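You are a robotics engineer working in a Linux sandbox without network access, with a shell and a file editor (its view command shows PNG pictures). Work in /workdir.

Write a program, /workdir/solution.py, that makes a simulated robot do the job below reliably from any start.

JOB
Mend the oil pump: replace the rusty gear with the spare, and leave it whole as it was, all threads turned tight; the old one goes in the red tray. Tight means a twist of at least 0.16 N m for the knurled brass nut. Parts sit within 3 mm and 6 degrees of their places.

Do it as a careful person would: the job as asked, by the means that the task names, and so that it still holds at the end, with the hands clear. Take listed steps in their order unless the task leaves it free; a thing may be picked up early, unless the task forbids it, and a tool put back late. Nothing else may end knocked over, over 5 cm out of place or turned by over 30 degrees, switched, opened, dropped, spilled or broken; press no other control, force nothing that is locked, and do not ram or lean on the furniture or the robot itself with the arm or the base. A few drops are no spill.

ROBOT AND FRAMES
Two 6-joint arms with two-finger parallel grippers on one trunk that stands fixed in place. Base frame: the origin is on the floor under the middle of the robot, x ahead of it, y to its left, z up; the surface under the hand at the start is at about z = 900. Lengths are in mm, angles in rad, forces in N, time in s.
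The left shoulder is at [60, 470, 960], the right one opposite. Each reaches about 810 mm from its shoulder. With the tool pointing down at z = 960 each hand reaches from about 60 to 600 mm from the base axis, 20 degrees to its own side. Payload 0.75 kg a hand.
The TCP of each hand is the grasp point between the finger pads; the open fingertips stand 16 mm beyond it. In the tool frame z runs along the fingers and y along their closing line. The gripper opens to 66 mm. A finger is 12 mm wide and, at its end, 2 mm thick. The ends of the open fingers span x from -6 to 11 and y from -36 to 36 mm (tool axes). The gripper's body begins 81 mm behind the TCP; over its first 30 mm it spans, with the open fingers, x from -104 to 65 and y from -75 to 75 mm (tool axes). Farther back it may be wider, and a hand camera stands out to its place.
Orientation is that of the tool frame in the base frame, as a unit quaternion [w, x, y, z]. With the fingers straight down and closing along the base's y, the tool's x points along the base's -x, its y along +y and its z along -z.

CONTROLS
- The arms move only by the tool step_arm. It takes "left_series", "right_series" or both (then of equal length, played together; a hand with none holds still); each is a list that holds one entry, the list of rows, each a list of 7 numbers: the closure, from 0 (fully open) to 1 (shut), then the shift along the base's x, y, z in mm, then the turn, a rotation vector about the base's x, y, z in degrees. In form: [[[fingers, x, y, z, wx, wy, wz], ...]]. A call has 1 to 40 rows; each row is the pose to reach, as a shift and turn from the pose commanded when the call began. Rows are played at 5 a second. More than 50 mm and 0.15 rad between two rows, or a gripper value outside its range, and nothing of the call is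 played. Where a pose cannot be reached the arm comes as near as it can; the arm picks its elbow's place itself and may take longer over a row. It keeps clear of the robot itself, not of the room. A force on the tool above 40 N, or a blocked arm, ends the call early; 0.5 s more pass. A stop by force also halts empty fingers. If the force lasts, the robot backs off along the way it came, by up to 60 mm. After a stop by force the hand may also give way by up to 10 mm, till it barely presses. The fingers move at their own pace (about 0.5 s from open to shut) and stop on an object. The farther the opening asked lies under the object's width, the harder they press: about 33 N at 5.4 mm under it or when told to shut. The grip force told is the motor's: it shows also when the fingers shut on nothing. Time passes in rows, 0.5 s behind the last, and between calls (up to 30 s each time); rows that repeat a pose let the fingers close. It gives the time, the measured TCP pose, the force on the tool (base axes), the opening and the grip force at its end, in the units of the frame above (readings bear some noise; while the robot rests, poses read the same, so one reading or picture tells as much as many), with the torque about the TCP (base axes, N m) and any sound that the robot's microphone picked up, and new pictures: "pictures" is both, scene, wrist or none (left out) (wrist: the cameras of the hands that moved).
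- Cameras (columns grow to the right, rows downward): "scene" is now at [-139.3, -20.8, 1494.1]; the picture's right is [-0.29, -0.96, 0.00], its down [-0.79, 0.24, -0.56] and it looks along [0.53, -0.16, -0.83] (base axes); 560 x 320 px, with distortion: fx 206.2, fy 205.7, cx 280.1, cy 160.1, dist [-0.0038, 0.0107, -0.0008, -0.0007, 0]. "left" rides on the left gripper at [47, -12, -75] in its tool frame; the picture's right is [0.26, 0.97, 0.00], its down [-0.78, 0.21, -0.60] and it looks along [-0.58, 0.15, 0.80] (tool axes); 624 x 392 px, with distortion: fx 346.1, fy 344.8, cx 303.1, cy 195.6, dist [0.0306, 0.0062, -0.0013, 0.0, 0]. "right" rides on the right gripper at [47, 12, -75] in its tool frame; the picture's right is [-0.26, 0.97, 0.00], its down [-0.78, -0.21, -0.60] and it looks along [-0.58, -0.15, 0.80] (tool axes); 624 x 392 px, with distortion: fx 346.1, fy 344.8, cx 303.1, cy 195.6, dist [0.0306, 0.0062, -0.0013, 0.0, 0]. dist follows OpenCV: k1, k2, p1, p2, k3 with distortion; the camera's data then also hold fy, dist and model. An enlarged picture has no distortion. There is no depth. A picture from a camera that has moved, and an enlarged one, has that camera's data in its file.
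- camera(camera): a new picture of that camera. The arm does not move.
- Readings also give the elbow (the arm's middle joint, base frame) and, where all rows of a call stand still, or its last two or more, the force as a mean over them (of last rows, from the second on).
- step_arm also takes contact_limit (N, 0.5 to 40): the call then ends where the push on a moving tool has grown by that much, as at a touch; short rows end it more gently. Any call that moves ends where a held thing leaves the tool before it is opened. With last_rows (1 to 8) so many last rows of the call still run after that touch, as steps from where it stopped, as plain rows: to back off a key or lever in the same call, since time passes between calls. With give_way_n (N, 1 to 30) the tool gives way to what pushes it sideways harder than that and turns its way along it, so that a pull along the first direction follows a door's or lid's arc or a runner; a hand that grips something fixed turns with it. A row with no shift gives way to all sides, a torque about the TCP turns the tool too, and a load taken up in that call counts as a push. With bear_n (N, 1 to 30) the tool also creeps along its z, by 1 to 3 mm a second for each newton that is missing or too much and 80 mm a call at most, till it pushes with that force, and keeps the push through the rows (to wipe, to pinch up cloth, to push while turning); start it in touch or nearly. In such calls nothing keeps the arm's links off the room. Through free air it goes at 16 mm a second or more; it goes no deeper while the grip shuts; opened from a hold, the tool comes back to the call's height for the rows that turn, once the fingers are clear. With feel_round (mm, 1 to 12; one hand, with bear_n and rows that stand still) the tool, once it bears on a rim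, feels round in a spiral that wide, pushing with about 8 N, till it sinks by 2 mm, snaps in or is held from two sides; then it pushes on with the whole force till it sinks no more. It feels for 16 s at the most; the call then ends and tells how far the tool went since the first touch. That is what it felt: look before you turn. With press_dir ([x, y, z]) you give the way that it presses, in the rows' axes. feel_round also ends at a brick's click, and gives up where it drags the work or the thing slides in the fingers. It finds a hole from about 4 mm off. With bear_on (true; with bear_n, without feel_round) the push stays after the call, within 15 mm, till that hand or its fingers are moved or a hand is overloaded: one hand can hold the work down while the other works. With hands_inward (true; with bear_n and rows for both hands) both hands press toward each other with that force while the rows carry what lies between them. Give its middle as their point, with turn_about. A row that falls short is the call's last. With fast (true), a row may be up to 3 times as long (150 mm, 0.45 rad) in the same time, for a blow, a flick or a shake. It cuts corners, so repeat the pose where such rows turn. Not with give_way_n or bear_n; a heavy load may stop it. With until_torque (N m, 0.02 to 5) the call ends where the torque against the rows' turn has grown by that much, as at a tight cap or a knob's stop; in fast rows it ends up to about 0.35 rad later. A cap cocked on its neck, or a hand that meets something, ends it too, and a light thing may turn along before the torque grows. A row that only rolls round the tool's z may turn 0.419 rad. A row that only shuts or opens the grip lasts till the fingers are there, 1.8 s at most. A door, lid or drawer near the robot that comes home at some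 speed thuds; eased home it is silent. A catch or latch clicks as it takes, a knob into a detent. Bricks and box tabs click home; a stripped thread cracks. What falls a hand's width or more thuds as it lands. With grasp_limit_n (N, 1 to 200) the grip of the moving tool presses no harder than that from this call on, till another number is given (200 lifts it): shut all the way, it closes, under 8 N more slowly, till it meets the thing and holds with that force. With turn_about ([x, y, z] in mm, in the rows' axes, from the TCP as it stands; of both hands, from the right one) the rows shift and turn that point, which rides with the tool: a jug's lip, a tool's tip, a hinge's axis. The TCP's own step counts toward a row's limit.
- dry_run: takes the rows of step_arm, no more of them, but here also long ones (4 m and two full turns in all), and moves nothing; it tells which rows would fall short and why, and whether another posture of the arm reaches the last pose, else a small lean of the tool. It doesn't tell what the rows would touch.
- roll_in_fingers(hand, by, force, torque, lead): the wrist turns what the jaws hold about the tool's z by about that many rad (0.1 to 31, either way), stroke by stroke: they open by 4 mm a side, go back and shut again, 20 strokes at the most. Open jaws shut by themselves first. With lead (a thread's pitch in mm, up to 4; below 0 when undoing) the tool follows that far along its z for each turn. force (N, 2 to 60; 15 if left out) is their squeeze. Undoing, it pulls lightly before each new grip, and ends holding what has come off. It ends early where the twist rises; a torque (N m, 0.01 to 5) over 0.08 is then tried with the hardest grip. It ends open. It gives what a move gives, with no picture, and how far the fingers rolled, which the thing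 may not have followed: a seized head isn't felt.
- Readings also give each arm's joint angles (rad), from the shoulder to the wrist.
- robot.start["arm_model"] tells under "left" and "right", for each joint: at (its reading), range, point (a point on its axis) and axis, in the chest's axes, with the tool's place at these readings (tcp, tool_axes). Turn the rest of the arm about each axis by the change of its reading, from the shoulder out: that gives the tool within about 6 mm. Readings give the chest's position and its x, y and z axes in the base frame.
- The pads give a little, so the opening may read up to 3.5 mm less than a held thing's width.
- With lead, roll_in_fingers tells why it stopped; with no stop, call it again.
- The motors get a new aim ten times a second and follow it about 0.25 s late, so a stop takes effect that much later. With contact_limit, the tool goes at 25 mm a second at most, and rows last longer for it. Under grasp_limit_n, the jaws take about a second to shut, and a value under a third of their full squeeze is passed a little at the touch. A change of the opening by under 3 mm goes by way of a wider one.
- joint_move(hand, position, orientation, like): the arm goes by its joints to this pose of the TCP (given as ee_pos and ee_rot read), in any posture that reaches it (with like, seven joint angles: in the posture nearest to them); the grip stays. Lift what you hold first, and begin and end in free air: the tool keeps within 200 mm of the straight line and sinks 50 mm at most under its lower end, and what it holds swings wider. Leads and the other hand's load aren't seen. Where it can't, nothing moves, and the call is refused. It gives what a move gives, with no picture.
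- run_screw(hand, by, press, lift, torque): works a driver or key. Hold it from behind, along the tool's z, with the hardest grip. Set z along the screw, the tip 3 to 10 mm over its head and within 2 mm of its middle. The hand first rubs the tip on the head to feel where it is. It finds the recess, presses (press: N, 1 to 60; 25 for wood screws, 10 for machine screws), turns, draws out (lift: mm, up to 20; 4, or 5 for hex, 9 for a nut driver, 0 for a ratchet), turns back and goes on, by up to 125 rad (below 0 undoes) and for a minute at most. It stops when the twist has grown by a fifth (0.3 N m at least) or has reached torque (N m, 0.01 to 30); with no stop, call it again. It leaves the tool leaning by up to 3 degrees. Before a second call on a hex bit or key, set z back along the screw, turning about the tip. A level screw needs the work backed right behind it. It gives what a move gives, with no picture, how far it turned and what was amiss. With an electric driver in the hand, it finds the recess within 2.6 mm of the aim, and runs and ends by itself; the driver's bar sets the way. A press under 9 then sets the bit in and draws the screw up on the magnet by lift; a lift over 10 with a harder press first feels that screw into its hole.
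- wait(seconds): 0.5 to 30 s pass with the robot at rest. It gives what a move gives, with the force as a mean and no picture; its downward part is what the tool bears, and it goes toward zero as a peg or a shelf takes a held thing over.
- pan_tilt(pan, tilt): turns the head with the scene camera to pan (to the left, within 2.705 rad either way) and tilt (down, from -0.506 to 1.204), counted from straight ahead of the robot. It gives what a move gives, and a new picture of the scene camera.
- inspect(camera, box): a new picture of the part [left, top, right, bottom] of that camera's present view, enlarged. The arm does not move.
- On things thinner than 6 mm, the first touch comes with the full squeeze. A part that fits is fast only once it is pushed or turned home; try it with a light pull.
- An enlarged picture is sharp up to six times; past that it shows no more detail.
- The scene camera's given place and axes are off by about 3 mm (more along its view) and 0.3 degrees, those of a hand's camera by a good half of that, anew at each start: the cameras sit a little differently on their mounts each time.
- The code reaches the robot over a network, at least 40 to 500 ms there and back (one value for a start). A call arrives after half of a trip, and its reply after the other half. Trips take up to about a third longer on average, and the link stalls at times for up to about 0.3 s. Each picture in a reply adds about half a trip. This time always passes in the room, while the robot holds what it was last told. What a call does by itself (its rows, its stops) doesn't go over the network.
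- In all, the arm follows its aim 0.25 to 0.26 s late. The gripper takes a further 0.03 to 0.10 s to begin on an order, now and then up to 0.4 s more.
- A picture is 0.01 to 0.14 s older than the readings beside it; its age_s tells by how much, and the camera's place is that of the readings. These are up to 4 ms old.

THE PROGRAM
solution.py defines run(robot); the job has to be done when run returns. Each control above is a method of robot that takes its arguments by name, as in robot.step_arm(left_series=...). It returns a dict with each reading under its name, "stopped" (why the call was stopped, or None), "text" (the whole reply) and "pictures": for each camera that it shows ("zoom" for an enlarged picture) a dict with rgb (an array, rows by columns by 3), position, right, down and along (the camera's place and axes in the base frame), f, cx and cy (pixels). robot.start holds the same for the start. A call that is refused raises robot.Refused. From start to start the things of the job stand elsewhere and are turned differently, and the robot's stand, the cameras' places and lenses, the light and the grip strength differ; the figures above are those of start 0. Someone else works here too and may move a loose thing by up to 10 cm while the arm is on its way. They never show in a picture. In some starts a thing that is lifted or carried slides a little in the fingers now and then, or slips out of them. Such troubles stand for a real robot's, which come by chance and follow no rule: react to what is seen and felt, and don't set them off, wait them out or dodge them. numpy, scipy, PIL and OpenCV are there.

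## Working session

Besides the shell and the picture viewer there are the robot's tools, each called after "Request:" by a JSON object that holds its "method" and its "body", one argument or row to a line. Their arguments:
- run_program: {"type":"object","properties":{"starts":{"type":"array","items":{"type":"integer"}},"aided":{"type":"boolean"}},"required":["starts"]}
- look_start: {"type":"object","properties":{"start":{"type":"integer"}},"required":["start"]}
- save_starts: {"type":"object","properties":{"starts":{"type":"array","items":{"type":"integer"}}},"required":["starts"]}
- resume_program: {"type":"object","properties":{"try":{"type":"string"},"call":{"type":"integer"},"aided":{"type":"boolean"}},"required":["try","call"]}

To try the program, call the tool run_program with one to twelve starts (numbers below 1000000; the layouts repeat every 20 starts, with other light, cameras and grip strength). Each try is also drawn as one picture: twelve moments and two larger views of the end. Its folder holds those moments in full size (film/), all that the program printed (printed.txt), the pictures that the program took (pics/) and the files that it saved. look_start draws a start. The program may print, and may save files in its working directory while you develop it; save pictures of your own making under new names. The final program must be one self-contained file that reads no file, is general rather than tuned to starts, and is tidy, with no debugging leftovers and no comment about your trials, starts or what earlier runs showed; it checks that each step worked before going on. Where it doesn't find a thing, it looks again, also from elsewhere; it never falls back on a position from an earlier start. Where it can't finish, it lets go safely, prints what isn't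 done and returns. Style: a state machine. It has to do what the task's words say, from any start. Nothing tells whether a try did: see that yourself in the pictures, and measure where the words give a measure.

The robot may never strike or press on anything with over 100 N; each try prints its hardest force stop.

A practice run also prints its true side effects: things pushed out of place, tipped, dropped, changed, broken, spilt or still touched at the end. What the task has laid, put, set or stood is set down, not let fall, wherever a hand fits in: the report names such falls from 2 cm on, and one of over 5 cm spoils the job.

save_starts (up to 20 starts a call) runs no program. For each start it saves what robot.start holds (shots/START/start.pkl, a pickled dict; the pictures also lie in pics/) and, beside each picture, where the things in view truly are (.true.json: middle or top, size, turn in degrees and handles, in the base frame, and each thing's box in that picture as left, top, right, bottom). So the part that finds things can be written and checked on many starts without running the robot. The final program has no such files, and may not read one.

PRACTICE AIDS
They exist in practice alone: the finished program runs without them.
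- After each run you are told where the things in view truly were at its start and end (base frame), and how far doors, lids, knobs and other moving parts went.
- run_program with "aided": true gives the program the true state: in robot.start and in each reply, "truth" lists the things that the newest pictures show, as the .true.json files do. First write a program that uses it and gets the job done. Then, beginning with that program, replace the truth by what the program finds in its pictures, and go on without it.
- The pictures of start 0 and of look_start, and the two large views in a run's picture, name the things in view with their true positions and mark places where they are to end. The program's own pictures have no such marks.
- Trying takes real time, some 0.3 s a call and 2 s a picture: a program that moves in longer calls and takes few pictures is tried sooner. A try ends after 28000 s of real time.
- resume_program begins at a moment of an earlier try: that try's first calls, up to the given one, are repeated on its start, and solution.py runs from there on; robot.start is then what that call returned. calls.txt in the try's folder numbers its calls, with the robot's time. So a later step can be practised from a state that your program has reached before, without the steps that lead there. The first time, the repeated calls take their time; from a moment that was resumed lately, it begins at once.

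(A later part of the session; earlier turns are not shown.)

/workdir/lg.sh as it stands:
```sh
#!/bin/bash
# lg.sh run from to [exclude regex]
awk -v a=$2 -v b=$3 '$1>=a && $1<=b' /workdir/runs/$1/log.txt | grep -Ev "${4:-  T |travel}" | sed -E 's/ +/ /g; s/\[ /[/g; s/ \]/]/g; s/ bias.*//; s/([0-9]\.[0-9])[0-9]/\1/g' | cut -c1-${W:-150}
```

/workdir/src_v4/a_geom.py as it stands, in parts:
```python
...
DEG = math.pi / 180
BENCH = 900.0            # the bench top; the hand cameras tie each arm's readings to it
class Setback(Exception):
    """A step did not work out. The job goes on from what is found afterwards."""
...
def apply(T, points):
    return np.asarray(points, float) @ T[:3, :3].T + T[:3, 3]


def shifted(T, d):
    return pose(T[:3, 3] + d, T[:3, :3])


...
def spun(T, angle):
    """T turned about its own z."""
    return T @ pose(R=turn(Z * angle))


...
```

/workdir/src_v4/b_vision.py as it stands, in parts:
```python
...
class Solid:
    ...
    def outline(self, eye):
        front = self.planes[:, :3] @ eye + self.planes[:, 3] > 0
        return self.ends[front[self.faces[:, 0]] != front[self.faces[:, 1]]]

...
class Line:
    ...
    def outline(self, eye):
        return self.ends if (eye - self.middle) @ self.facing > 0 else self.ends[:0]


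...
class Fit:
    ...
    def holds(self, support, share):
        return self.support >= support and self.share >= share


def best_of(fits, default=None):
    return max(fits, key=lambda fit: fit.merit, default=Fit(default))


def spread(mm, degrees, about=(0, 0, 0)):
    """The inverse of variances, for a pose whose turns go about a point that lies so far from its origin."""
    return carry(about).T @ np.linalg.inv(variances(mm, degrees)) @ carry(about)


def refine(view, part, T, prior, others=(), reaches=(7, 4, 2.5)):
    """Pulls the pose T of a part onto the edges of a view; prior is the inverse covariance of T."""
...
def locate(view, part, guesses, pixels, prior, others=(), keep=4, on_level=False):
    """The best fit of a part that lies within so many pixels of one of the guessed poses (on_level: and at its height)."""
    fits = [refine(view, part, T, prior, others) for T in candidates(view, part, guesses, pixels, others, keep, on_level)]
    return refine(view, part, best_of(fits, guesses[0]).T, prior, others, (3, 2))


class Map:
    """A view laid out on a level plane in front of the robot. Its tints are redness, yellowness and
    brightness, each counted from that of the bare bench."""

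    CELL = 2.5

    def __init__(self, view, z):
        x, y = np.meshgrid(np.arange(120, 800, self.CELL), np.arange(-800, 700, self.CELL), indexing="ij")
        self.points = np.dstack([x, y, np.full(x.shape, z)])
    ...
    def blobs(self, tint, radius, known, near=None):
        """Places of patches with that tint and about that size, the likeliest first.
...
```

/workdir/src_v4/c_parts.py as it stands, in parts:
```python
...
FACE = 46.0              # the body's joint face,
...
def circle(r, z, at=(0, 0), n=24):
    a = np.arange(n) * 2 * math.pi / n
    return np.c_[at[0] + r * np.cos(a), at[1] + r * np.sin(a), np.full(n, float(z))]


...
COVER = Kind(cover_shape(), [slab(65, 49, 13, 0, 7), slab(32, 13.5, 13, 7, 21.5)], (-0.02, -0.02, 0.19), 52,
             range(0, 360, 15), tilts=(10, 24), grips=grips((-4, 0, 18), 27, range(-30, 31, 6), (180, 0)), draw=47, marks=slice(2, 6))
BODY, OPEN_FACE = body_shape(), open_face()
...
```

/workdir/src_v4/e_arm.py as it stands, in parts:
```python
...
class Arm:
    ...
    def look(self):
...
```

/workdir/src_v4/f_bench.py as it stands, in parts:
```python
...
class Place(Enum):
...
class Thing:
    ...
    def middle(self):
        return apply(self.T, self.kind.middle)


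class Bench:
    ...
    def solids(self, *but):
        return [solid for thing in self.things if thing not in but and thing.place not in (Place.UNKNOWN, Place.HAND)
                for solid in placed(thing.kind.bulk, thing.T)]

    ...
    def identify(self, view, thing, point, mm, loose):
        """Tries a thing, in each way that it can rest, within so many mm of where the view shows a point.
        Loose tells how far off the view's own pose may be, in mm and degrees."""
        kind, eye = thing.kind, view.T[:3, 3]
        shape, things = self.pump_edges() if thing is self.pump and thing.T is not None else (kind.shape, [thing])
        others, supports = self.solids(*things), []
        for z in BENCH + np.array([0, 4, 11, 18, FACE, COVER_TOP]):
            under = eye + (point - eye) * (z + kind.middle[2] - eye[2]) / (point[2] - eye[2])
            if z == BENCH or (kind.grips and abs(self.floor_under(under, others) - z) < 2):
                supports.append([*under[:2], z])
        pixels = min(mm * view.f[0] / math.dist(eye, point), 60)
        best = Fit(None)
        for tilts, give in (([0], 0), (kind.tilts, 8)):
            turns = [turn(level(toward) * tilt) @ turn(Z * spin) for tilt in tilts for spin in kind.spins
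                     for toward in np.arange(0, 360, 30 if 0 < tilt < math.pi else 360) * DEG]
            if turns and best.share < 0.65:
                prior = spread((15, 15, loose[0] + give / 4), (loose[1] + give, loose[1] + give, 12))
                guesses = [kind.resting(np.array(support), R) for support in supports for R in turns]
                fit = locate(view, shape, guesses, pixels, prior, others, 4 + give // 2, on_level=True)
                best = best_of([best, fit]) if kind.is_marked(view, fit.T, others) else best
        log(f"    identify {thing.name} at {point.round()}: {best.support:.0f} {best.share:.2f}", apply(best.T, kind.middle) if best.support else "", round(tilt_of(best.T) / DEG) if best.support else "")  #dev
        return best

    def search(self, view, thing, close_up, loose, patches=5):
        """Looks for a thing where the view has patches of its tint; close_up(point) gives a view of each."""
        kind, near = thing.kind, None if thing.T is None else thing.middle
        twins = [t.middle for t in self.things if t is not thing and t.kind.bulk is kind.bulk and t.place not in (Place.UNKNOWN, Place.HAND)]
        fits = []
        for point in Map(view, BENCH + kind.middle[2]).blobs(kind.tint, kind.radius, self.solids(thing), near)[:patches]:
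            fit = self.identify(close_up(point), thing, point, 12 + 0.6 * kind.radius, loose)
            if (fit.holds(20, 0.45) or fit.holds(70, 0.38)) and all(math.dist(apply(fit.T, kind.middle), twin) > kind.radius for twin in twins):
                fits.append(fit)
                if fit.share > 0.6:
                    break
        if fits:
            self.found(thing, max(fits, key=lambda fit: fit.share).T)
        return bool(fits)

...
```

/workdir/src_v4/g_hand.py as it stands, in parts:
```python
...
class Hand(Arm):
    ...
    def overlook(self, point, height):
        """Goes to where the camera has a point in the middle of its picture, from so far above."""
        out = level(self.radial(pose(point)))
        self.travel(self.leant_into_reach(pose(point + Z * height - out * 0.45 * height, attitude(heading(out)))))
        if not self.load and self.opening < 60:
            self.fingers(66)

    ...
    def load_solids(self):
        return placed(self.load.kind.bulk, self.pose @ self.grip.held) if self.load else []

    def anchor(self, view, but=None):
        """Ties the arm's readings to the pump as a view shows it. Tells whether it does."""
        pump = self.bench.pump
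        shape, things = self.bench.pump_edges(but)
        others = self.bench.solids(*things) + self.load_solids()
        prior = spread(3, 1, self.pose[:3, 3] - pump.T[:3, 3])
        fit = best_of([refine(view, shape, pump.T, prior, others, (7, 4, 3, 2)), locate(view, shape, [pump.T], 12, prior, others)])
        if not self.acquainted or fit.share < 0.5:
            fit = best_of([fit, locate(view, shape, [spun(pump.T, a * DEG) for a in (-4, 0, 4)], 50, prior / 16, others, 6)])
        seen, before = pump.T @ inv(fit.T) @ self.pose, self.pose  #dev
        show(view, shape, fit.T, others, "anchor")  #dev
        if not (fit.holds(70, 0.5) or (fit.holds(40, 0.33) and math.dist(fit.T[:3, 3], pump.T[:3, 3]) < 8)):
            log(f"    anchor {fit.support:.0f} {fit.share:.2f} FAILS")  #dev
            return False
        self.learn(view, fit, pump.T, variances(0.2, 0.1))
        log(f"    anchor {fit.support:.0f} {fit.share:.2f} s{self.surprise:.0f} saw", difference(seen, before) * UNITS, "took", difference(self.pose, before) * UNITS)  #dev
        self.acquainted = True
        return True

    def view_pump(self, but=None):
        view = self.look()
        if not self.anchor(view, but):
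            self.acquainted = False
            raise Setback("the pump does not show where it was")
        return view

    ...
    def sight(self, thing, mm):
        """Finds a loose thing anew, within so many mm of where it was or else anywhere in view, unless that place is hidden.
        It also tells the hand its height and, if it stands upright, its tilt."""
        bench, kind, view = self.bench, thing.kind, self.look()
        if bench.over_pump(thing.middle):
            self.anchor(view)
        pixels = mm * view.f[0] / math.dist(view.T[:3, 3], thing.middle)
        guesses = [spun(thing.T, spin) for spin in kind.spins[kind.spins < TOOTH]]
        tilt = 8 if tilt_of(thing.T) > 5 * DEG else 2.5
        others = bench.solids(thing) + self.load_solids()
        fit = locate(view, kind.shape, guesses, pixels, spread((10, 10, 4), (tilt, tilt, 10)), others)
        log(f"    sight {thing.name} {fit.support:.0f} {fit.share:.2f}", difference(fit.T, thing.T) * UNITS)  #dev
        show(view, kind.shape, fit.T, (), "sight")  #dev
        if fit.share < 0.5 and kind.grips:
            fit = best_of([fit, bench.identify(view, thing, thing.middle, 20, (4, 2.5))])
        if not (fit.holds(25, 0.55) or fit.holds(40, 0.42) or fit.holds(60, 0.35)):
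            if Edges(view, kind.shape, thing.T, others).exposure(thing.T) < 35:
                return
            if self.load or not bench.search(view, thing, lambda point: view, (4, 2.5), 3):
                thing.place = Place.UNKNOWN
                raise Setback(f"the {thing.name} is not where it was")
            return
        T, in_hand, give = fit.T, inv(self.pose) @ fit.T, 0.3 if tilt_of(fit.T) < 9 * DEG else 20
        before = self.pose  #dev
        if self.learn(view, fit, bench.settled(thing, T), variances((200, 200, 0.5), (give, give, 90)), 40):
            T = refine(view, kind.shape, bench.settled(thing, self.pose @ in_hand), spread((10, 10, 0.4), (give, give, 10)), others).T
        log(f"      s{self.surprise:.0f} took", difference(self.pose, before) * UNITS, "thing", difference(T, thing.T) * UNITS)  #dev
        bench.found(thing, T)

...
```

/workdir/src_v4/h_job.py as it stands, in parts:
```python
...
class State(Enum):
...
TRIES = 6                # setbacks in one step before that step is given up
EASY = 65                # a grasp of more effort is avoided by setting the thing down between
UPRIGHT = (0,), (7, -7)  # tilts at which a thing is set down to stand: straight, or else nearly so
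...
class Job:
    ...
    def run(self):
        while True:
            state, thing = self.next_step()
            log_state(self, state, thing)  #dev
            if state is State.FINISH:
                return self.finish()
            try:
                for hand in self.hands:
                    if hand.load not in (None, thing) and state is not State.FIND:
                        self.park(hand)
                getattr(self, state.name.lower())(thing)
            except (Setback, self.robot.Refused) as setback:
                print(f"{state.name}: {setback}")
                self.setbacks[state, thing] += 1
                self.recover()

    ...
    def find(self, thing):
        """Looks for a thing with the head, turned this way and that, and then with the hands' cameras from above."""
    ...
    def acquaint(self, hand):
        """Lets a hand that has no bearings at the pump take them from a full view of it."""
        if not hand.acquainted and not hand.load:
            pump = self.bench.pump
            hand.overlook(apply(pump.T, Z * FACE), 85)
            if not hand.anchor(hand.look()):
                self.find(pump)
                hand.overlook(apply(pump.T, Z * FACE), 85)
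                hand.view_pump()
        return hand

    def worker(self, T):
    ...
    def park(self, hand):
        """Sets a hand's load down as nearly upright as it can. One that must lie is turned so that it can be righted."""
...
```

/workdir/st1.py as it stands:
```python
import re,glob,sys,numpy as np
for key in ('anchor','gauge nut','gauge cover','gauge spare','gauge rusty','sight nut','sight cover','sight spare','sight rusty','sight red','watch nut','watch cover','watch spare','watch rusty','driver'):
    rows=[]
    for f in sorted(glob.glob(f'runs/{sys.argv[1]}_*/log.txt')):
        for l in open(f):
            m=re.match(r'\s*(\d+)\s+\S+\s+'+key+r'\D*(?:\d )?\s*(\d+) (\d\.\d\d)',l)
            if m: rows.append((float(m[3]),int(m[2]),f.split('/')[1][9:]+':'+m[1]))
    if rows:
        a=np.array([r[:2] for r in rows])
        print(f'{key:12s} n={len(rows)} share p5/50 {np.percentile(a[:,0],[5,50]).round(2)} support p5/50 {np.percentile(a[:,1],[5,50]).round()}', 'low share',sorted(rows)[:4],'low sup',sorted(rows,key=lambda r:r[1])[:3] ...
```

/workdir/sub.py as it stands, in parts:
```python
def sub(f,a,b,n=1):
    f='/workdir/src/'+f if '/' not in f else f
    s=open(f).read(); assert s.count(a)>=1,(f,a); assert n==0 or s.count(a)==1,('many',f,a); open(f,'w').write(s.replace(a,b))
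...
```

```bash
cd /workdir && cat sub.py && cat > e1.py <<'E'
from sub import *
sub('src/b_vision.py','''class Map:''','''def either_way(view, part, fit, prior, others):
    """The better of a fit and that of the same part turned half round, which may well have the same outline."""
    return best_of([fit, refine(view, part, spun(fit.T, math.pi), prior, others)])


class Map:''')
sub('src/c_parts.py','marks=slice(2, 6)','marks=slice(3, 6)')
sub('src/f_bench.py','''                best = best_of([best, fit]) if kind''','''                fit = either_way(view, shape, fit, prior, others)
                best = best_of([best, fit]) if kind''')
sub('src/f_bench.py','''        """Looks for a thing where the view has patches of its tint; close_up(point) gives a view of each."""''',
'''        """Looks for a thing where the view has patches of its tint, and for the open pump, which is as dark as the bench,
        round where it was; close_up(point) gives a view of each place."""''')
sub('src/f_bench.py','''        fits = []
        for point in Map(view, BENCH + kind.middle[2]).blobs(kind.tint, kind.radius, self.solids(thing), near)[:patches]:
''','''        points, fits = Map(view, BENCH + kind.middle[2]).blobs(kind.tint, kind.radius, self.solids(thing), near)[:patches], []
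        if thing is self.pump and near is not None and self.cover.place is not Place.PUMP:
            points = [near, *circle(75, near[2], near, 6)]
        for point in points:
''')
sub('src/g_hand.py','''            fit = best_of([fit, locate(view, shape, [spun(pump.T, a * DEG) for a in (-4, 0, 4)], 50, prior / 16, others, 6)])
''','''            guesses = [shifted(spun(pump.T, a * DEG), view.T[:3, 2] * depth) for a in (-4, 0, 4) for depth in range(-14, 15, 7)]
            fit = best_of([fit, locate(view, shape, guesses, 50, prior / 16, others, 10)])
''')
sub('src/g_hand.py','''        if not (fit.holds(70, 0.5) or (fit.holds(40, 0.33) and math.dist(fit.T[:3, 3], pump.T[:3, 3]) < 8)):''',
'''        expected = self.acquainted and math.dist(fit.T[:3, 3], pump.T[:3, 3]) < 8
        if not (fit.holds(70, 0.5) or fit.holds(200, 0.44) or (expected and fit.holds(40, 0.33))):''')
sub('src/g_hand.py','''        others = bench.solids(thing) + self.load_solids()
        fit = locate(view, kind.shape, guesses, pixels, spread((10, 10, 4), (tilt, tilt, 10)), others)
''','''        others, prior = bench.solids(thing) + self.load_solids(), spread((10, 10, 4), (tilt, tilt, 10))
        fit = locate(view, kind.shape, guesses, pixels, prior, others)
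        if kind.marks:
            fit = either_way(view, kind.shape, fit, prior, others)
''')
sub('src/h_job.py','''                    if hand.load not in (None, thing) and state is not State.FIND:
                        self.park(hand)
''','''                    if hand.load and state is not State.FIND and (hand.load is not thing or self.setbacks[state, thing] in REGRASP):
                        self.park(hand)
                        hand.acquainted &= not self.setbacks[state, thing]
''')
sub('src/h_job.py','''EASY = 65 ''','''REGRASP = 2, 4           # and those after which it begins anew, with empty hands and fresh bearings
EASY = 65 ''')
sub('src/h_job.py','''        if not hand.acquainted and not hand.load:
            pump = self.bench.pump
            hand.overlook(apply(pump.T, Z * FACE), 85)
            if not hand.anchor(hand.look()):
                self.find(pump)
                hand.overlook(apply(pump.T, Z * FACE), 85)
                hand.view_pump()
        return hand
''','''        pump = self.bench.pump
        for height in (85, 130, 85, 110):
            if hand.acquainted or hand.load:
                return hand
            hand.overlook(apply(pump.T, Z * FACE), height)
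            if not hand.anchor(hand.look()) and height == 130:
                self.find(pump)
        if not hand.acquainted:
            raise Setback(f"the {hand.side} hand's camera does not show the pump")
        return hand
''')
E
python e1.py; for r in runs/018_*; do echo $r $(grep -c wriggle $r/log.txt) $(grep -c "FAILS" $r/log.txt) $(grep -c identify $r/log.txt) $(grep -c "relay" $r/log.txt); done; cat st2.py
```

```text
def sub(f,a,b,n=1):
    f='/workdir/src/'+f if '/' not in f else f
    s=open(f).read(); assert s.count(a)>=1,(f,a); assert n==0 or s.count(a)==1,('many',f,a); open(f,'w').write(s.replace(a,b))
def between(f,a,b,new):
    f='/workdir/src/'+f if '/' not in f else f
    s=open(f).read(); i=s.index(a); j=s.index(b,i+1) if b else len(s); open(f,'w').write(s[:i]+new+s[j:])
runs/018_start20 36 0 11 2
runs/018_start21 3 0 5 2
runs/018_start23 0 0 5 2
runs/018_start24 6 0 7 1
runs/018_start25 0 6 210 0
runs/018_start26 0 0 5 3
runs/018_start27 4 0 5 2
runs/018_start29 1 0 5 1
runs/018_start30 5 0 7 2
runs/018_start35 5 0 5 2
runs/018_start36 9 0 6 2
runs/018_start37 4 0 5 2
import re,glob,sys
for f in sorted(glob.glob(f'runs/{sys.argv[1]}_*/log.txt')):
    print(f); cur=None; seq=[]
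    for l in list(open(f))+['0 0 == END']:
        if '==' in l:
            if cur and cur.startswith(('FIT_NUT','TIGHTEN')): print('  ',cur,sw,' '.join(seq[-7:]))
            cur=' '.join(l.split()[3:6]); seq=[]; sw=''
        m=re.search(r'sweep lean (\S+) range (\S+)',l)
        if m: sw=f'{l.split()[2][0]}{m[1]}/{m[2]}'
        m=re.search(r'screw rise (\S+) twist (\S+) rolled (\S+)',l)
        if m: seq.append(f'{m[1]}:{m[2].replace("0.",".")}:{float(m[3]):.0f}')
        if 'regrip' in l: seq.append('|')
```

```bash
cd /workdir && python st1.py 018; python st2.py 018 | cut -c1-220
```

```text
anchor       n=484 share p5/50 [0.54 0.7 ] support p5/50 [130. 222.] low share [(0.26, 145, '25:782'), (0.27, 146, '25:740'), (0.27, 151, '25:571'), (0.28, 153, '25:698')] low sup [(0.66, 83, '23:482'), (0.69, 86, '23:466'), (0.6, 90, '23:479')]
gauge nut    n=168 share p5/50 [0.8  0.88] support p5/50 [53. 59.] low share [(0.69, 46, '30:769'), (0.73, 49, '30:783'), (0.74, 49, '30:590'), (0.74, 49, '30:77')] low sup [(0.69, 46, '30:769'), (0.74, 49, '30:77'), (0.74, 49, '30:590')]
gauge cover  n=20 share p5/50 [0.74 0.8 ] support p5/50 [168. 186.] low share [(0.74, 160, '35:973'), (0.74, 168, '30:823'), (0.75, 170, '37:1018'), (0.75, 190, '37:552')] low sup [(0.74, 160, '35:973'), (0.76, 168, '29:1036'), (0.74, 168, '30:823')]
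gauge spare  n=11 share p5/50 [0.74 0.8 ] support p5/50 [132. 137.] low share [(0.73, 135, '21:641'), (0.74, 135, '29:496'), (0.75, 128, '24:388'), (0.76, 135, '23:420')] low sup [(0.75, 128, '24:388'), (0.73, 135, '21:641'), (0.76, 135, '23:420')]
gauge rusty  n=22 share p5/50 [0.61 0.68] support p5/50 [110. 128.] low share [(0.6, 110, '24:292'), (0.61, 110, '24:290'), (0.62, 119, '36:403'), (0.63, 108, '36:401')] low sup [(0.63, 108, '36:401'), (0.61, 110, '24:290'), (0.6, 110, '24:292')]
sight nut    n=130 share p5/50 [0.84 0.9 ] support p5/50 [59. 64.] low share [(0.02, 1, '24:487'), (0.19, 12, '30:593'), (0.82, 62, '21:1007'), (0.83, 72, '29:786')] low sup [(0.02, 1, '24:487'), (0.19, 12, '30:593'), (0.89, 56, '30:596')]
sight cover  n=36 share p5/50 [0.59 0.76] support p5/50 [140. 181.] low share [(0.17, 42, '20:542'), (0.58, 151, '20:547'), (0.59, 139, '20:545'), (0.6, 141, '20:755')] low sup [(0.17, 42, '20:542'), (0.59, 139, '20:545'), (0.6, 141, '20:755')]
sight spare  n=53 share p5/50 [0.64 0.74] support p5/50 [141. 172.] low share [(0.61, 148, '21:581'), (0.63, 140, '21:579'), (0.63, 161, '26:599'), (0.64, 141, '26:594')] low sup [(0.7, 116, '21:576'), (0.65, 138, '26:597'), (0.63, 140, '21:579')]
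sight rusty  n=54 share p5/50 [0.55 0.63] support p5/50 [ 97. 140.] low share [(0.52, 128, '26:538'), (0.54, 140, '27:499'), (0.55, 140, '20:441'), (0.55, 140, '21:546')] low sup [(0.59, 95, '24:803'), (0.61, 96, '30:828'), (0.61, 97, '21:1292')]
sight red    n=21 share p5/50 [0.69 0.78] support p5/50 [ 64. 109.] low share [(0.67, 59, '26:545'), (0.69, 133, '35:977'), (0.7, 87, '36:437'), (0.7, 131, '21:1291')] low sup [(0.67, 59, '26:545'), (0.78, 64, '23:335'), (0.73, 79, '35:388')]
watch nut    n=229 share p5/50 [0.16 0.71] support p5/50 [11. 49.] low share [(0.09, 6, '21:261'), (0.1, 5, '24:191'), (0.1, 8, '21:118'), (0.12, 9, '21:200')] low sup [(0.1, 5, '24:191'), (0.09, 6, '21:261'), (0.1, 8, '21:118')]
watch cover  n=88 share p5/50 [0.45 0.62] support p5/50 [112. 172.] low share [(0.08, 20, '24:274'), (0.09, 24, '26:677'), (0.1, 27, '27:611'), (0.14, 35, '24:401')] low sup [(0.08, 20, '24:274'), (0.09, 24, '26:677'), (0.1, 27, '27:611')]
watch spare  n=70 share p5/50 [0.48 0.63] support p5/50 [ 75. 127.] low share [(0.25, 51, '36:475'), (0.27, 42, '26:579'), (0.3, 68, '24:361'), (0.45, 69, '26:581')] low sup [(0.27, 42, '26:579'), (0.25, 51, '36:475'), (0.3, 68, '24:361')]
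watch rusty  n=77 share p5/50 [0.37 0.44] support p5/50 [71. 89.] low share [(0.24, 46, '36:439'), (0.35, 75, '23:334'), (0.36, 82, '36:410'), (0.36, 84, '27:505')] low sup [(0.24, 46, '36:439'), (0.45, 69, '23:309'), (0.37, 69, '26:541')]
driver       n=11 share p5/50 [0.79 0.84] support p5/50 [54. 55.] low share [(0.78, 53, '30:340'), (0.8, 54, '35:407'), (0.81, 55, '29:464'), (0.82, 54, '21:572')] low sup [(0.78, 53, '30:340'), (0.82, 54, '21:572'), (0.8, 54, '35:407')]
runs/018_start20/log.txt
runs/018_start21/log.txt
   FIT_NUT nut 1 r12/2.28 0.74:.06:2 | 0.67:-.02:0 0.60:.02:0 0.53:.02:0 0.46:.02:0 0.39:.24:0
   FIT_NUT nut 2 r0/3.42 0.71:.01:1 0.70:.04:1 | 0.63:.01:1 0.56:.05:2 0.49:-.00:2 0.42:.29:2
   FIT_NUT nut 3 r0/5.70 0.65:-.01:1 0.62:.08:1 | 0.55:.02:0 0.48:.04:0 0.41:.09:0 0.38:.21:0
   FIT_NUT nut 4 r24/1.33 0.52:-.04:0 0.45:-.02:0 0.38:-.03:1 0.33:.01:1 | 0.26:-.02:0 0.19:.20:1
   TIGHTEN nut 1 r12/2.28 | -0.07:.04:1 -0.14:.33:0
   TIGHTEN nut 2 r0/3.42 | -0.07:.42:0
   TIGHTEN nut 3 r0/5.70 | -0.07:.22:0 -0.10:.14:0 -0.13:.07:1 -0.16:.43:0
   TIGHTEN nut 4 r24/1.33 -0.39:-.03:0 -0.46:.20:2 -0.49:.10:1 -0.52:-.01:2 -0.53:.05:2 | -0.60:.27:0
runs/018_start23/log.txt
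   FIT_NUT nut 1 r0/5.70 0.78:.03:1 0.71:.02:1 0.64:-.01:1 0.57:.03:0 0.50:-.02:0 0.43:.11:0 0.40:.24:0
   FIT_NUT nut 2 r0/5.70 0.85:.05:0 0.78:.04:0 0.71:.04:1 0.64:-.00:1 0.57:.00:1 0.50:.01:1 0.43:.25:1
   FIT_NUT nut 3 r0/5.70 0.71:-.00:0 0.69:.01:0 | 0.62:-.02:0 0.55:.03:0 0.48:-.01:0 0.41:.17:0
   FIT_NUT nut 4 r0/5.70 0.78:.03:1 0.71:-.00:1 0.64:.02:1 0.57:-.01:1 0.50:.05:1 0.43:.12:1 0.40:.22:1
   TIGHTEN nut 1 r0/5.70 | -0.07:.31:0
   TIGHTEN nut 2 r0/5.70 | -0.07:.07:1 -0.10:.35:1
   TIGHTEN nut 3 r0/5.70 | -0.07:.29:1
   TIGHTEN nut 4 r0/5.70 | -0.07:.28:1
runs/018_start24/log.txt
   FIT_NUT nut 1 r0/5.70 0.71:.01:0 0.64:-.01:0 0.57:.07:0 0.54:.04:0 0.47:.08:0 0.44:.11:0 0.41:.18:0
   FIT_NUT nut 2 r0/5.70 
   FIT_NUT nut 2 r0/5.70 0.82:.06:2 0.75:.06:2 0.68:-.01:2 0.61:-.01:2 0.54:.02:2 0.47:.04:2 0.40:.20:2
   FIT_NUT nut 3 r0/5.70 0.72:.02:1 0.65:-.02:1 0.59:-.01:1 | 0.52:.01:0 0.45:-.01:0 0.38:.17:1
   FIT_NUT nut 4 r0/5.70 0.78:.03:1 0.71:.01:1 0.64:.01:1 0.57:.01:1 0.50:.01:1 0.43:.07:1 0.40:.23:1
   TIGHTEN nut 1 r0/5.70 | -0.07:.27:0
   TIGHTEN nut 2 r0/5.70 | -0.07:.33:0
   TIGHTEN nut 3 r0/5.70 | -0.07:.14:2 -0.10:.26:2 -0.13:.31:2
   TIGHTEN nut 4 r0/5.70 | -0.07:.31:0
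runs/018_start25/log.txt
runs/018_start26/log.txt
   FIT_NUT nut 1 r12/2.28 0.85:.01:2 0.78:.02:2 0.74:.07:2 | 0.67:-.02:0 0.60:.05:0 0.53:.21:0
   FIT_NUT nut 2 r0/5.70 0.78:-.01:2 0.71:.05:2 0.64:.01:2 0.57:.04:2 0.50:.01:1 0.43:.11:1 0.40:.18:1
   FIT_NUT nut 3 r0/5.70 0.71:-.03:0 0.65:-.02:0 | 0.58:.03:1 0.52:-.02:1 0.45:.01:1 0.38:.14:1
   FIT_NUT nut 4 r18/1.33 | 0.79:-.02:1 0.72:-.05:0 0.65:-.02:0 0.59:.02:0 | 0.52:.18:0
   TIGHTEN nut 1 r12/2.28 | -0.07:.02:0 -0.14:.27:0
   TIGHTEN nut 2 r0/5.70 | -0.07:.34:1
   TIGHTEN nut 3 r0/5.70 | -0.07:.23:0 -0.10:.37:0
   TIGHTEN nut 4 r18/1.33 | -0.07:.13:0 -0.10:.29:0
runs/018_start27/log.txt
   FIT_NUT nut 1 r0/5.70 | 0.63:.08:1 0.60:.03:1 0.53:.02:0 0.46:.07:1 0.43:.06:1 0.36:.37:0
   FIT_NUT nut 2 r6/2.66 0.78:.03:0 0.71:.04:0 0.64:.03:1 0.59:.04:1 | 0.52:.01:0 0.45:.15:1
   FIT_NUT nut 3 r0/5.70 0.72:.05:1 0.65:-.01:1 0.58:.00:0 0.51:.00:0 0.51:.02:0 | 0.44:.20:0
   FIT_NUT nut 4 r18/1.33 0.79:-.03:0 0.72:-.05:0 0.65:-.04:0 0.59:-.06:1 | 0.52:.05:1 0.45:.31:1
   TIGHTEN nut 1 r0/5.70 | -0.07:.17:3 -0.10:.40:2
   TIGHTEN nut 2 r6/2.66 | -0.07:.41:1
   TIGHTEN nut 3 r0/5.70 | -0.07:.33:1
   TIGHTEN nut 4 r18/1.33 | -0.07:.26:1
runs/018_start29/log.txt
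   FIT_NUT nut 1 r0/5.70 0.70:.02:1 | 0.63:.01:0 0.56:.04:0 0.49:.04:0 0.42:.11:0 0.39:.20:0
   FIT_NUT nut 2 r0/5.70 0.78:.02:0 0.71:.06:1 0.68:.04:1 0.61:.02:1 0.54:-.01:1 0.47:.01:1 0.40:.17:1
   FIT_NUT nut 3 r0/5.70 0.65:.02:0 0.58:-.01:0 0.56:.04:0 | 0.49:-.00:0 0.42:.05:0 0.35:.37:0
   FIT_NUT nut 4 r18/1.52 0.74:-.02:0 | 0.67:.00:0 0.60:-.06:0 0.53:-.07:2 0.46:.11:2 0.44:.25:2
   TIGHTEN nut 1 r0/5.70 | -0.07:.29:0
   TIGHTEN nut 2 r0/5.70 | -0.07:.32:0
   TIGHTEN nut 3 r0/5.70 | -0.07:.21:0 -0.10:.44:0
   TIGHTEN nut 4 r18/1.52 | -0.07:.26:0
runs/018_start30/log.txt
   FIT_NUT nut 1 r0/5.70 0.75:.03:0 0.70:.01:0 | 0.63:.02:0 0.56:.03:1 0.49:.02:1 0.42:.12:1
   FIT_NUT nut 2 r0/5.70 0.71:.03:1 0.64:.08:1 0.61:.09:1 0.58:.04:1 0.51:.03:1 0.44:.07:1 0.41:.20:1
   FIT_NUT nut 3 r0/5.70 0.62:.06:2 0.59:.06:2 0.52:.08:2 0.52:.02:2 | 0.45:.02:0 0.38:.12:0
   FIT_NUT nut 4 r0/5.70 0.71:.06:0 0.68:.03:0 0.61:.07:0 0.58:.03:0 0.51:-.00:0 0.44:.10:0 0.41:.23:0
   TIGHTEN nut 1 r0/5.70 | -0.07:.32:0
   TIGHTEN nut 2 r0/5.70 | -0.07:.35:0
   TIGHTEN nut 3 r0/5.70 | -0.07:.25:1
   TIGHTEN nut 4 r0/5.70 | -0.07:.35:1
runs/018_start35/log.txt
   FIT_NUT nut 1 r0/5.70 | 0.63:-.01:0 0.56:.02:0 0.49:.03:0 0.42:.01:0 0.35:.10:0 0.32:.25:0
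   FIT_NUT nut 2 r0/3.61 0.83:.03:1 0.76:.04:0 0.69:-.00:0 0.62:.03:0 0.55:-.02:0 0.48:.09:0 0.45:.13:1
   FIT_NUT nut 3 r0/5.70 0.64:.00:0 0.57:.07:0 0.56:.05:0 | 0.49:.03:0 0.42:.12:0 0.39:.22:0
   FIT_NUT nut 4 r12/2.66 0.52:-.00:0 0.45:-.03:0 0.38:.02:0 0.31:-.06:0 0.24:.03:1 0.17:.07:1 0.14:.17:1
   TIGHTEN nut 1 r0/5.70 | -0.07:.12:0 -0.10:.07:1 -0.13:.09:0 -0.16:.29:1
   TIGHTEN nut 2 r0/3.61 | -0.07:-.04:0 -0.14:.25:2
   TIGHTEN nut 3 r0/5.70 | -0.07:.27:0
   TIGHTEN nut 4 r12/2.66 | -0.07:.15:1 -0.10:.27:1
runs/018_start36/log.txt
   FIT_NUT nut 1 r0/5.70 0.70:.03:1 | 0.63:.01:0 0.56:.05:0 0.49:.03:0 0.42:.08:0 0.39:.24:0
   FIT_NUT nut 2 r0/5.70 0.78:.05:2 0.71:.05:2 0.64:.04:2 0.57:.03:1 0.50:.01:1 0.43:.11:1 0.40:.17:1
   FIT_NUT nut 3 r0/5.70 0.68:.04:0 0.61:.02:0 0.59:.04:0 | 0.52:.02:0 0.45:.03:0 0.38:.20:0
   FIT_NUT nut 4 r18/1.71 0.86:.08:0 | 0.79:-.01:1 0.72:-.01:1 0.65:.01:1 0.58:.01:0 0.52:.22:1
   TIGHTEN nut 1 r0/5.70 | -0.07:.21:2 -0.10:.35:1
   TIGHTEN nut 2 r0/5.70 | -0.07:.20:1 -0.10:.35:1
   TIGHTEN nut 3 r0/5.70 | -0.07:-.01:0 -0.14:.39:0
   TIGHTEN nut 4 r18/1.71 | -0.07:.31:2
runs/018_start37/log.txt
   FIT_NUT nut 1 r0/5.70 0.70:-.01:1 | 0.63:-.01:0 0.56:.04:0 0.49:.07:0 0.46:.13:0 0.43:.24:0
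   FIT_NUT nut 2 r0/3.61 0.90:.00:0 0.83:.04:0 0.76:.06:1 0.69:.04:1 0.62:.02:2 0.55:.06:2 0.52:.17:2
   FIT_NUT nut 3 r0/5.70 0.76:.05:0 0.69:.03:0 0.62:.04:0 0.56:.01:0 | 0.49:.04:1 0.42:.14:1
   FIT_NUT nut 4 r6/2.66 0.52:.06:0 0.49:.00:0 0.42:.01:0 0.35:-.01:0 0.28:.04:0 0.21:.13:1 0.14:.39:1
   TIGHTEN nut 1 r0/5.70 | -0.07:.38:1
   TIGHTEN nut 2 r0/3.61 | -0.07:.38:1
   TIGHTEN nut 3 r0/5.70 | -0.07:.24:0
   TIGHTEN nut 4 r6/2.66 | -0.07:.32:1
```

```bash
cd /workdir && grep -H "watch" runs/018_*/log.txt | awk '{for(i=1;i<=NF;i++) if($i=="slid" && $(i-1)<0.3) print}' | sed -E 's/runs.018_start//; s/.log.txt//; s/ +/ /g; s/([0-9]\.[0-9])[0-9]/\1/g' | cut -c1-130; grep -H -B1 -A1 "wriggle" runs/018_start{21,24,27,29,30,35,36,37}/log.txt | grep -v "^--" | sed -E 's/runs.018_start//; s/.log.txt//; s/ +/ /g; s/([0-9]\.[0-9])[0-9]/\1/g' | cut -c1-110
```

```text
20: 369 709.1 watch nut 4 11 0.1 slid 60 0.7 [-0.4 -0.0 -2.7 0.1 0.4 1.7]
21: 118 261.4 watch nut 1 8 0.1 slid 67 0.8 [ 1.4 -0.0 0.3 0.2 0.5 0.2]
21: 200 409.1 watch nut 2 9 0.1 slid 59 0.7 [ 1.0 -0.2 2.3 0.3 -0.2 -0.7 ]
21: 261 530.4 watch nut 3 6 0.0 slid 60 0.8 [ 1.1 -0.2 4.8 0.7 2.7 -0.8]
23: 124 269.8 watch nut 2 16 0.2 slid 50 0.7 [-0.0 0.0 2.3 -0.1 -0.3 -1.0]
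24: 191 424.3 watch nut 3 5 0.1 slid 37 0.8 [-0.3 -0.2 4.8 1.5 1.3 0.1]
24: 274 589.4 watch cover 20 0.0 slid 151 0.6 [-1.9 0.0 7.1 0.5 -5. -0.5]
24: 401 811.9 watch cover 35 0.1 slid 144 0.5 [ 0.5 1.0 5. -1.0 -1.2 0.1 ]
25: 140 261.5 watch nut 1 12 0.1 slid 55 0.7 [-0.5 -0.0 -2.3 -0.4 -0.2 -0.9]
25: 269 496.3 watch nut 3 12 0.2 slid 49 0.8 [ 1.0 -0.3 0.7 0.3 0.2 -0.0]
26: 102 190.1 watch nut 1 16 0.1 slid 61 0.7 [ 0.7 0.0 1.1 0.4 -0.0 2.5]
26: 579 939.5 watch spare 42 0.2 slid 69 0.4 [-0.3 -0.0 2.4 -0.0 -0.1 2.5]
26: 677 1084.6 watch cover 24 0.0 slid 192 0.7 [-0.2 0.1 5.1 0.3 -2.2 0.8]
27: 62 134.8 watch nut 1 10 0.1 slid 51 0.8 [ 0.7 -0.1 2.0 0.6 2.0 -1.6]
27: 157 340.6 watch nut 2 11 0.1 slid 60 0.8 [ 0.8 0.0 1.2 -0.2 0.5 -1.5]
27: 611 1176.8 watch cover 27 0.1 slid 162 0.6 [-0.0 0.0 3.8 0.1 -1.7 0.5 ]
30: 184 398.3 watch nut 3 16 0.2 slid 57 0.8 [ 0.5 0.0 1.5 -0.3 0.1 1.0]
35: 149 318.5 watch nut 2 11 0.1 slid 55 0.7 [-0.8 -0.3 -1.1 0.1 1.0 -1.7]
36: 58 116.2 watch nut 1 11 0.1 slid 51 0.8 [-1.0 -0.2 -0.8 0.3 0.2 -1.6]
36: 360 658.2 watch nut 4 16 0.2 slid 49 0.7 [-1.0 0.2 -1.5 -0.4 -0.3 1.5]
36: 362 659.3 watch nut 4 9 0.1 slid 54 0.7 [ 0.7 -0.1 2.4 0.8 -0.9 0.1]
36: 439 768.9 watch rusty gear 46 0.2 slid 80 0.4 [-0.8 -0.0 2.5 0.2 -1.8 4.3]
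36: 475 823.0 watch spare 51 0.2 slid 134 0.6 [ 0.4 -0.1 1.7 -0.6 -0.2 -2.6]
37: 148 314.7 watch nut 2 8 0.1 slid 48 0.7 [ 1.6 -0.3 -0.0 0.2 0.5 0.6]
37: 334 723.1 watch nut 4 9 0.1 slid 54 0.7 [ 1.2 0.0 1.5 -0.5 0.3 -1.2 ]
21- 720 1361.5 nut rests at 5.1
21: 721 1364.4 wriggle 0 [ 1.3 -0.7 4.9] [-14.8 -15.5 -6.4]
21: 722 1367.2 wriggle 1 [ 0.5 -1.9 2.0] [-17.3 -16.8 -8.3]
21- 724 1369.3 probe 985.4 gone -0.0 lag 2.3 push 2.8 [0.2 0.2]
21-1033 1977.6 nut rests at 2.4
21:1034 1980.6 wriggle 0 [ 0.0 -1.2 0.2] [-19.7 -14.6 -1.5]
21-1036 1982.8 probe 983.0 gone 0.2 lag 2.2 push 7.2 [-0.0 -0.0]
24- 584 1181.5 nut rests at 1.1
24: 585 1184.4 wriggle 0 [0.4 0.8 0.4] [-5.2 -5.7 0. ]
24: 586 1187.3 wriggle 1 [ 0.9 0.9 -1.1] [-6.7 -6.3 -3.5]
24- 588 1189.5 probe 981.2 gone 1.0 lag 1.5 push 7.1 [0.1 0. ]
24- 666 1340.8 nut rests at 1.5
24: 667 1343.7 wriggle 0 [0.9 0.6 1.4] [-10.3 -10.8 -0.7]
24: 668 1346.6 wriggle 1 [1.6 1.2 1.5 ] [-10.1 -11.2 0.5]
24: 669 1349.6 wriggle 2 [1.8 1.6 1.5] [-10.1 -11.7 1.2]
24: 670 1352.5 wriggle 3 [-1.1 0.1 -1.9] [-15.8 -16. -0.8]
24- 672 1354.7 probe 981.8 gone 0.1 lag 2.3 push 7.1 [0.1 0. ]
27- 981 1877.8 nut rests at 0.8
27: 982 1880.7 wriggle 0 [-0.2 -0.1 0.6] [-15.7 -12.7 -3.9]
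27: 983 1883.5 wriggle 1 [-0.2 -0.0 0.6] [-13.1 -10.9 -2. ]
27: 984 1886.4 wriggle 2 [-0.1 -0.0 0.5] [-18.8 -15.7 -2.8]
27: 985 1889.3 wriggle 3 [-0.1 0.0 0.4] [-14.1 -12.3 -0.1]
27- 986 1891.5 first [ 1.2 -0.1 -0.1] [-12.8 -14.2 -4.1] [0.1 0. 0.1] 20.9
29- 803 1544.7 nut rests at 3.8
29: 804 1547.6 wriggle 0 [ 0.3 -1.1 0.9] [-17.3 -13. -4. ]
29- 806 1549.7 probe 984.9 gone -0.2 lag 2.7 push 2.1 [0.4 0.4 ]
30- 464 889.3 nut rests at 1.3
30: 465 892.2 wriggle 0 [ 1.0 -0.0 -1.0] [-4.3 -4.4 -1. ]
30- 467 894.4 probe 981.3 gone 0.8 lag 1.6 push 10.4 [-0.4 -0.1 ]
30- 614 1185.3 nut rests at 0.6
30: 615 1188.2 wriggle 0 [ 0.9 0.8 -2.9 ] [-6.5 -5.1 -0.6]
30- 617 1190.3 probe 982.0 gone 0.1 lag 2.4 push 12.1 [-0.2 -0.3 ]
30- 695 1344.6 nut rests at 1.4
30: 696 1347.6 wriggle 0 [0.9 1.0 1.4] [-5.2 -5.2 2.8]
30: 697 1350.5 wriggle 1 [-0.0 -0.0 0.3] [-12.6 -14.7 0.2]
30: 698 1353.4 wriggle 2 [-0.5 -0.1 -2.1] [-13. -13.7 -2.1]
30- 700 1355.6 probe 982.0 gone -0.0 lag 2.4 push 1.0 [0.1 0.2]
35- 690 1363.3 nut rests at 1.2
35: 691 1366.4 wriggle 0 [ 1.0 0.3 -1.9] [-6.8 -6.1 -3.5]
35- 693 1368.7 probe 981.7 gone 0.1 lag 2.3 push 10.3 [0. 0.0]
35- 779 1546.7 nut rests at 4.5
35: 780 1549.6 wriggle 0 [-1.2 -0.7 4.5] [-13.5 -12.4 1.1]
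35: 781 1552.6 wriggle 1 [-1.0 -0.5 4.4] [-14.2 -11.2 -1. ]
35: 782 1555.6 wriggle 2 [-0.6 -0.1 4.4] [-14.1 -12.1 -0.5]
35: 783 1558.5 wriggle 3 [-0.3 0.0 4.4] [-14. -12. 0.3]
35- 784 1562.3 first [-0.6 0.5 -0.8] [-7.7 -9.7 -3.4] [ 0.3 -0.1 0.0] 21.0
36- 558 951.0 insert rests at 40.4
36: 559 953.6 wriggle 0 [-0.8 -1.0 40.4] [ -9.6 -10.2 -4.6]
36: 560 956.3 wriggle 1 [-1.1 -1.3 37.7] [ -9.8 -10.5 -7.3]
36- 562 957.9 probe 1007.8 gone 1.6 lag 0.9 push 2.4 [0.9 1.2]
36- 567 962.0 insert rests at 29.0
36: 568 964.7 wriggle 0 [-0.8 -0.8 27.8] [-9.6 -9.4 -5.1]
36: 569 967.3 wriggle 1 [-0.1 -1.3 25.2] [-9.9 -9.2 -7. ]
36- 571 969.0 probe 993.7 gone 3.3 lag -0.8 push 0.9 [0.7 0.7]
36- 576 973.0 insert rests at 18.5
36: 577 975.7 wriggle 0 [-0.5 -0.3 13.7] [-9.3 -9.8 -6.7]
36- 579 977.3 probe 985.5 gone 0.1 lag 2.4 push 1.4 [0.1 0.1]
36- 864 1453.4 nut rests at 0.6
36: 865 1456.0 wriggle 0 [ 0.5 -0.6 0.6] [-12.7 -11.4 -2. ]
36: 866 1458.8 wriggle 1 [ 0.5 -0.5 0.5] [-13.5 -12.9 -2.2]
36: 867 1461.5 wriggle 2 [ 0.6 -0.4 0.5] [-15.2 -16.1 -2. ]
36: 868 1464.2 wriggle 3 [ 0.6 -0.4 0.4] [-15.1 -14.8 -1.5]
36- 869 1466.6 first [ 0.0 -0.1 0.4] [ -9.2 -12. -2.2] [0.1 0.0 0.0] 20.2
37- 822 1659.3 nut rests at 4.2
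37: 823 1662.2 wriggle 0 [ 1.9 -0.4 4.4] [-15.2 -12.7 -5.6]
37: 824 1665.2 wriggle 1 [1.8 0.6 3.4 ] [-15.2 -12.7 -4.8]
37: 825 1668.2 wriggle 2 [ 3.4 -0.0 4.2] [-15.5 -14. -5.4]
37: 826 1671.2 wriggle 3 [ 5.8 -1.4 4.1] [-14.5 -13.9 -6.3]
37- 827 1674.9 first [-0.6 -0.6 0.0] [-11.4 -12.5 -10.4] [ 0.2 -0.1 0.0] 20.2
```

```bash
cd /workdir && ./lg.sh 018_start24 388 500 "  T |probe|settle|creep|screw|regrip" | head -70
```

```text
 388 782.2 anchor 190 0.5 s4 saw [0.6 0.0 0.2 -0.0 0.0 0.0] took [0.1 -0. 0.0 0. -0.0 -0.0]
 388 782.2 gauge spare 128 0.7 [-0.2 0.1 0.3 0.1 -0.1 15.3]
 388 782.2 == FIT_COVER cover cpu 36
 389 785.5 right travel to [386. -390. 971.] room 20 of 1
 391 788.4 sight cover 171 0.7 [1.9 0.5 1.3 0.2 -0.5 -0.0]
 391 788.4 s3 took [-0.5 -0.0 -0.7 -0.0 0.1 -0.] thing [1.3 0.4 0.3 0.0 -0.1 -0.1]
 391 788.4 right picks cover lean 0 roll -0.2 effort 5
 393 791.0 sight cover 190 0.7 [0.1 -0.0 0.6 0.2 -0.2 0.0]
 393 791.0 s2 took [-0.2 -0.1 -0.3 -0.0 0.0 0.] thing [-0.1 -0.1 0.1 0.0 -0.1 0.0]
 398 802.1 watch cover 181 0.7 slid 181 0.7 [0.0 0.6 0.2 -0.2 -0.1 0.0]
 399 806.1 right travel to [372. -120. 1025.] room 20 of 5
 401 811.9 watch cover 35 0.1 slid 144 0.5 [0.5 1.0 5. -1.0 -1.2 0.1]
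 401 811.9 line_up [4.6 0.8 -6.5 -1.4 -1. 0.]
 406 824.6 watch cover 145 0.6 slid 155 0.6 [-0.0 -0.1 0.1 0.0 -0.1 0.1]
 406 824.6 line_up [0.2 -0.8 0.6 0.0 0.0 0.1]
 407 828.0 >> stopped in row 8 (right hand): the held thing left the tool; the commanded pose is now the measured one
 407 828.0 !! FIT_COVER: the right arm stopped: stopped in row 8 (right hand): the held thing left the tool; the commanded pose is now the measured on
 408 829.2 !! the cover slipped out of the fingers
 411 833.0 == FIND cover cpu 39
 412 834.2 right travel to [350. -151. 1036.] room 21 of 1
 415 838.1 anchor 202 0.3 s28 saw [0.9 2.5 -3.3 -1.5 -0.1 0.2] took [1.0 0.3 -3.3 -0.5 -0.0 0.2]
 415 838.1 gauge cover 185 0.8 [0.3 -0.5 -4.4 -0.4 0.0 0.7]
 415 838.1 cover at [-0.4 -0.0 0. 0. 0. 0.6]
 415 838.1 == FIT_NUT nut 1 cpu 40
 415 838.1 right sweep lean 0 range 5.7
 416 842.4 right travel to [391. -262. 965.] room 20 of 1
 418 844.5 sight nut 1 59 0.8 [-0.1 -1.1 -0.9 -0.7 0.5 1.5]
 418 844.5 s0 took [0.0 0.0 0.1 0.0 -0.0 -0.] thing [-0.2 -0.9 -0.2 -0. -0. 3.4]
 418 844.5 right picks nut 1 lean 0 roll -0.0 effort 0
 420 847.0 sight nut 1 71 0.9 [0.6 0.1 -0.4 -0.1 0.4 -2.2]
 420 847.0 s0 took [0.0 0.0 0.1 0.0 -0.0 -0.] thing [0.6 0.1 -0.0 0. 0.0 -2.0]
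 423 852.2 watch nut 1 39 0.8 slid 39 0.8 [0.8 -0.1 1.0 0.2 0.2 -0.1]
 424 854.6 right travel to [335. -75. 998.] room 16 of 4
 426 864.0 watch nut 1 27 0.5 slid 34 0.7 [-1.3 -0.2 1.1 -0.5 -1.8 -0.5]
 426 864.0 anchor 94 0.5 s13 saw [-0.5 1.1 4.1 -0.1 -0.1 -0.6] took [-0.7 0.5 2.7 0.3 -0.1 -0.2]
 426 864.0 line_up [1.7 1.1 -10.6 1.1 -0.7 -0.2]
 429 870.7 watch nut 1 31 0.6 slid 32 0.7 [0.0 0.0 0.0 -0.0 0. 0.]
 429 870.7 anchor 97 0.5 s11 saw [-0.2 0.3 2.2 -0.0 -0.6 -0.3] took [0.0 0.0 0.9 0.0 -0.1 -0.2]
 429 870.7 line_up [-0.2 0.2 0.9 0.0 0.1 0.2]
 435 878.5 nut rests at -1.0
 436 882.5 first [0.5 0.0 1.0] [5.6 9.5 4.1] [-0.2 -0.0 0.0] 20.1
 480 969.8 again 0.1
 484 974.6 anchor 209 0.6 s16 saw [0.7 -0.1 2.1 -0.0 0.1 0.0] took [-0.0 0.0 1.1 -0.1 -0.2 0.0]
 484 974.6 gauge nut 1 57 0.8 [-0.1 -0.1 -4. -0.2 -0.2 -1.2]
 484 974.6 == FIT_NUT nut 2 cpu 44
 484 974.6 right sweep lean 0 range 5.7
 485 978.7 right travel to [429. -280. 965.] room 16 of 4
 487 984.1 sight nut 2 1 0.0 [6.2 -5.0 1.3 0.0 -0.0 0.1]
 487 984.1 identify nut 2 at [429. -280. 909.]: 1 0.0 [435.8 -284.6 909.3] 0
 487 984.1 !! FIT_NUT: the nut 2 is not where it was
 490 990.6 == FIND nut 2 cpu 46
 490 990.6 right travel to [260. -470. 1140.] room 20 of 1
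 493 995.4 identify nut 2 at [450. -335. 909.]: 32 0.8 [445.7 -334.4 909.3] 0
 493 995.4 == FIT_NUT nut 2 cpu 47
 493 995.4 right sweep lean 0 range 5.7
 494 998.8 right travel to [446. -334. 965.] room 21 of 1
 496 1003.7 sight nut 2 61 0.8 [2.2 -0.3 3.8 -0.3 -1.0 -2.7]
 496 1003.7 s4 took [-0.7 -0.1 -1.5 -0.0 0.2 -0.] thing [1.3 0.3 0.0 -0.0 -0.0 -1.6]
 496 1003.7 right picks nut 2 lean 0 roll 1.2 effort 0
 498 1006.5 sight nut 2 74 0.9 [0.6 -0.5 3.2 -0.5 -1.1 1.4]
 498 1006.5 s6 took [-0.9 -0.2 -1.6 -0.0 0.2 -0.] thing [-0.5 0.0 0.1 -0.0 -0.0 1.3]
```

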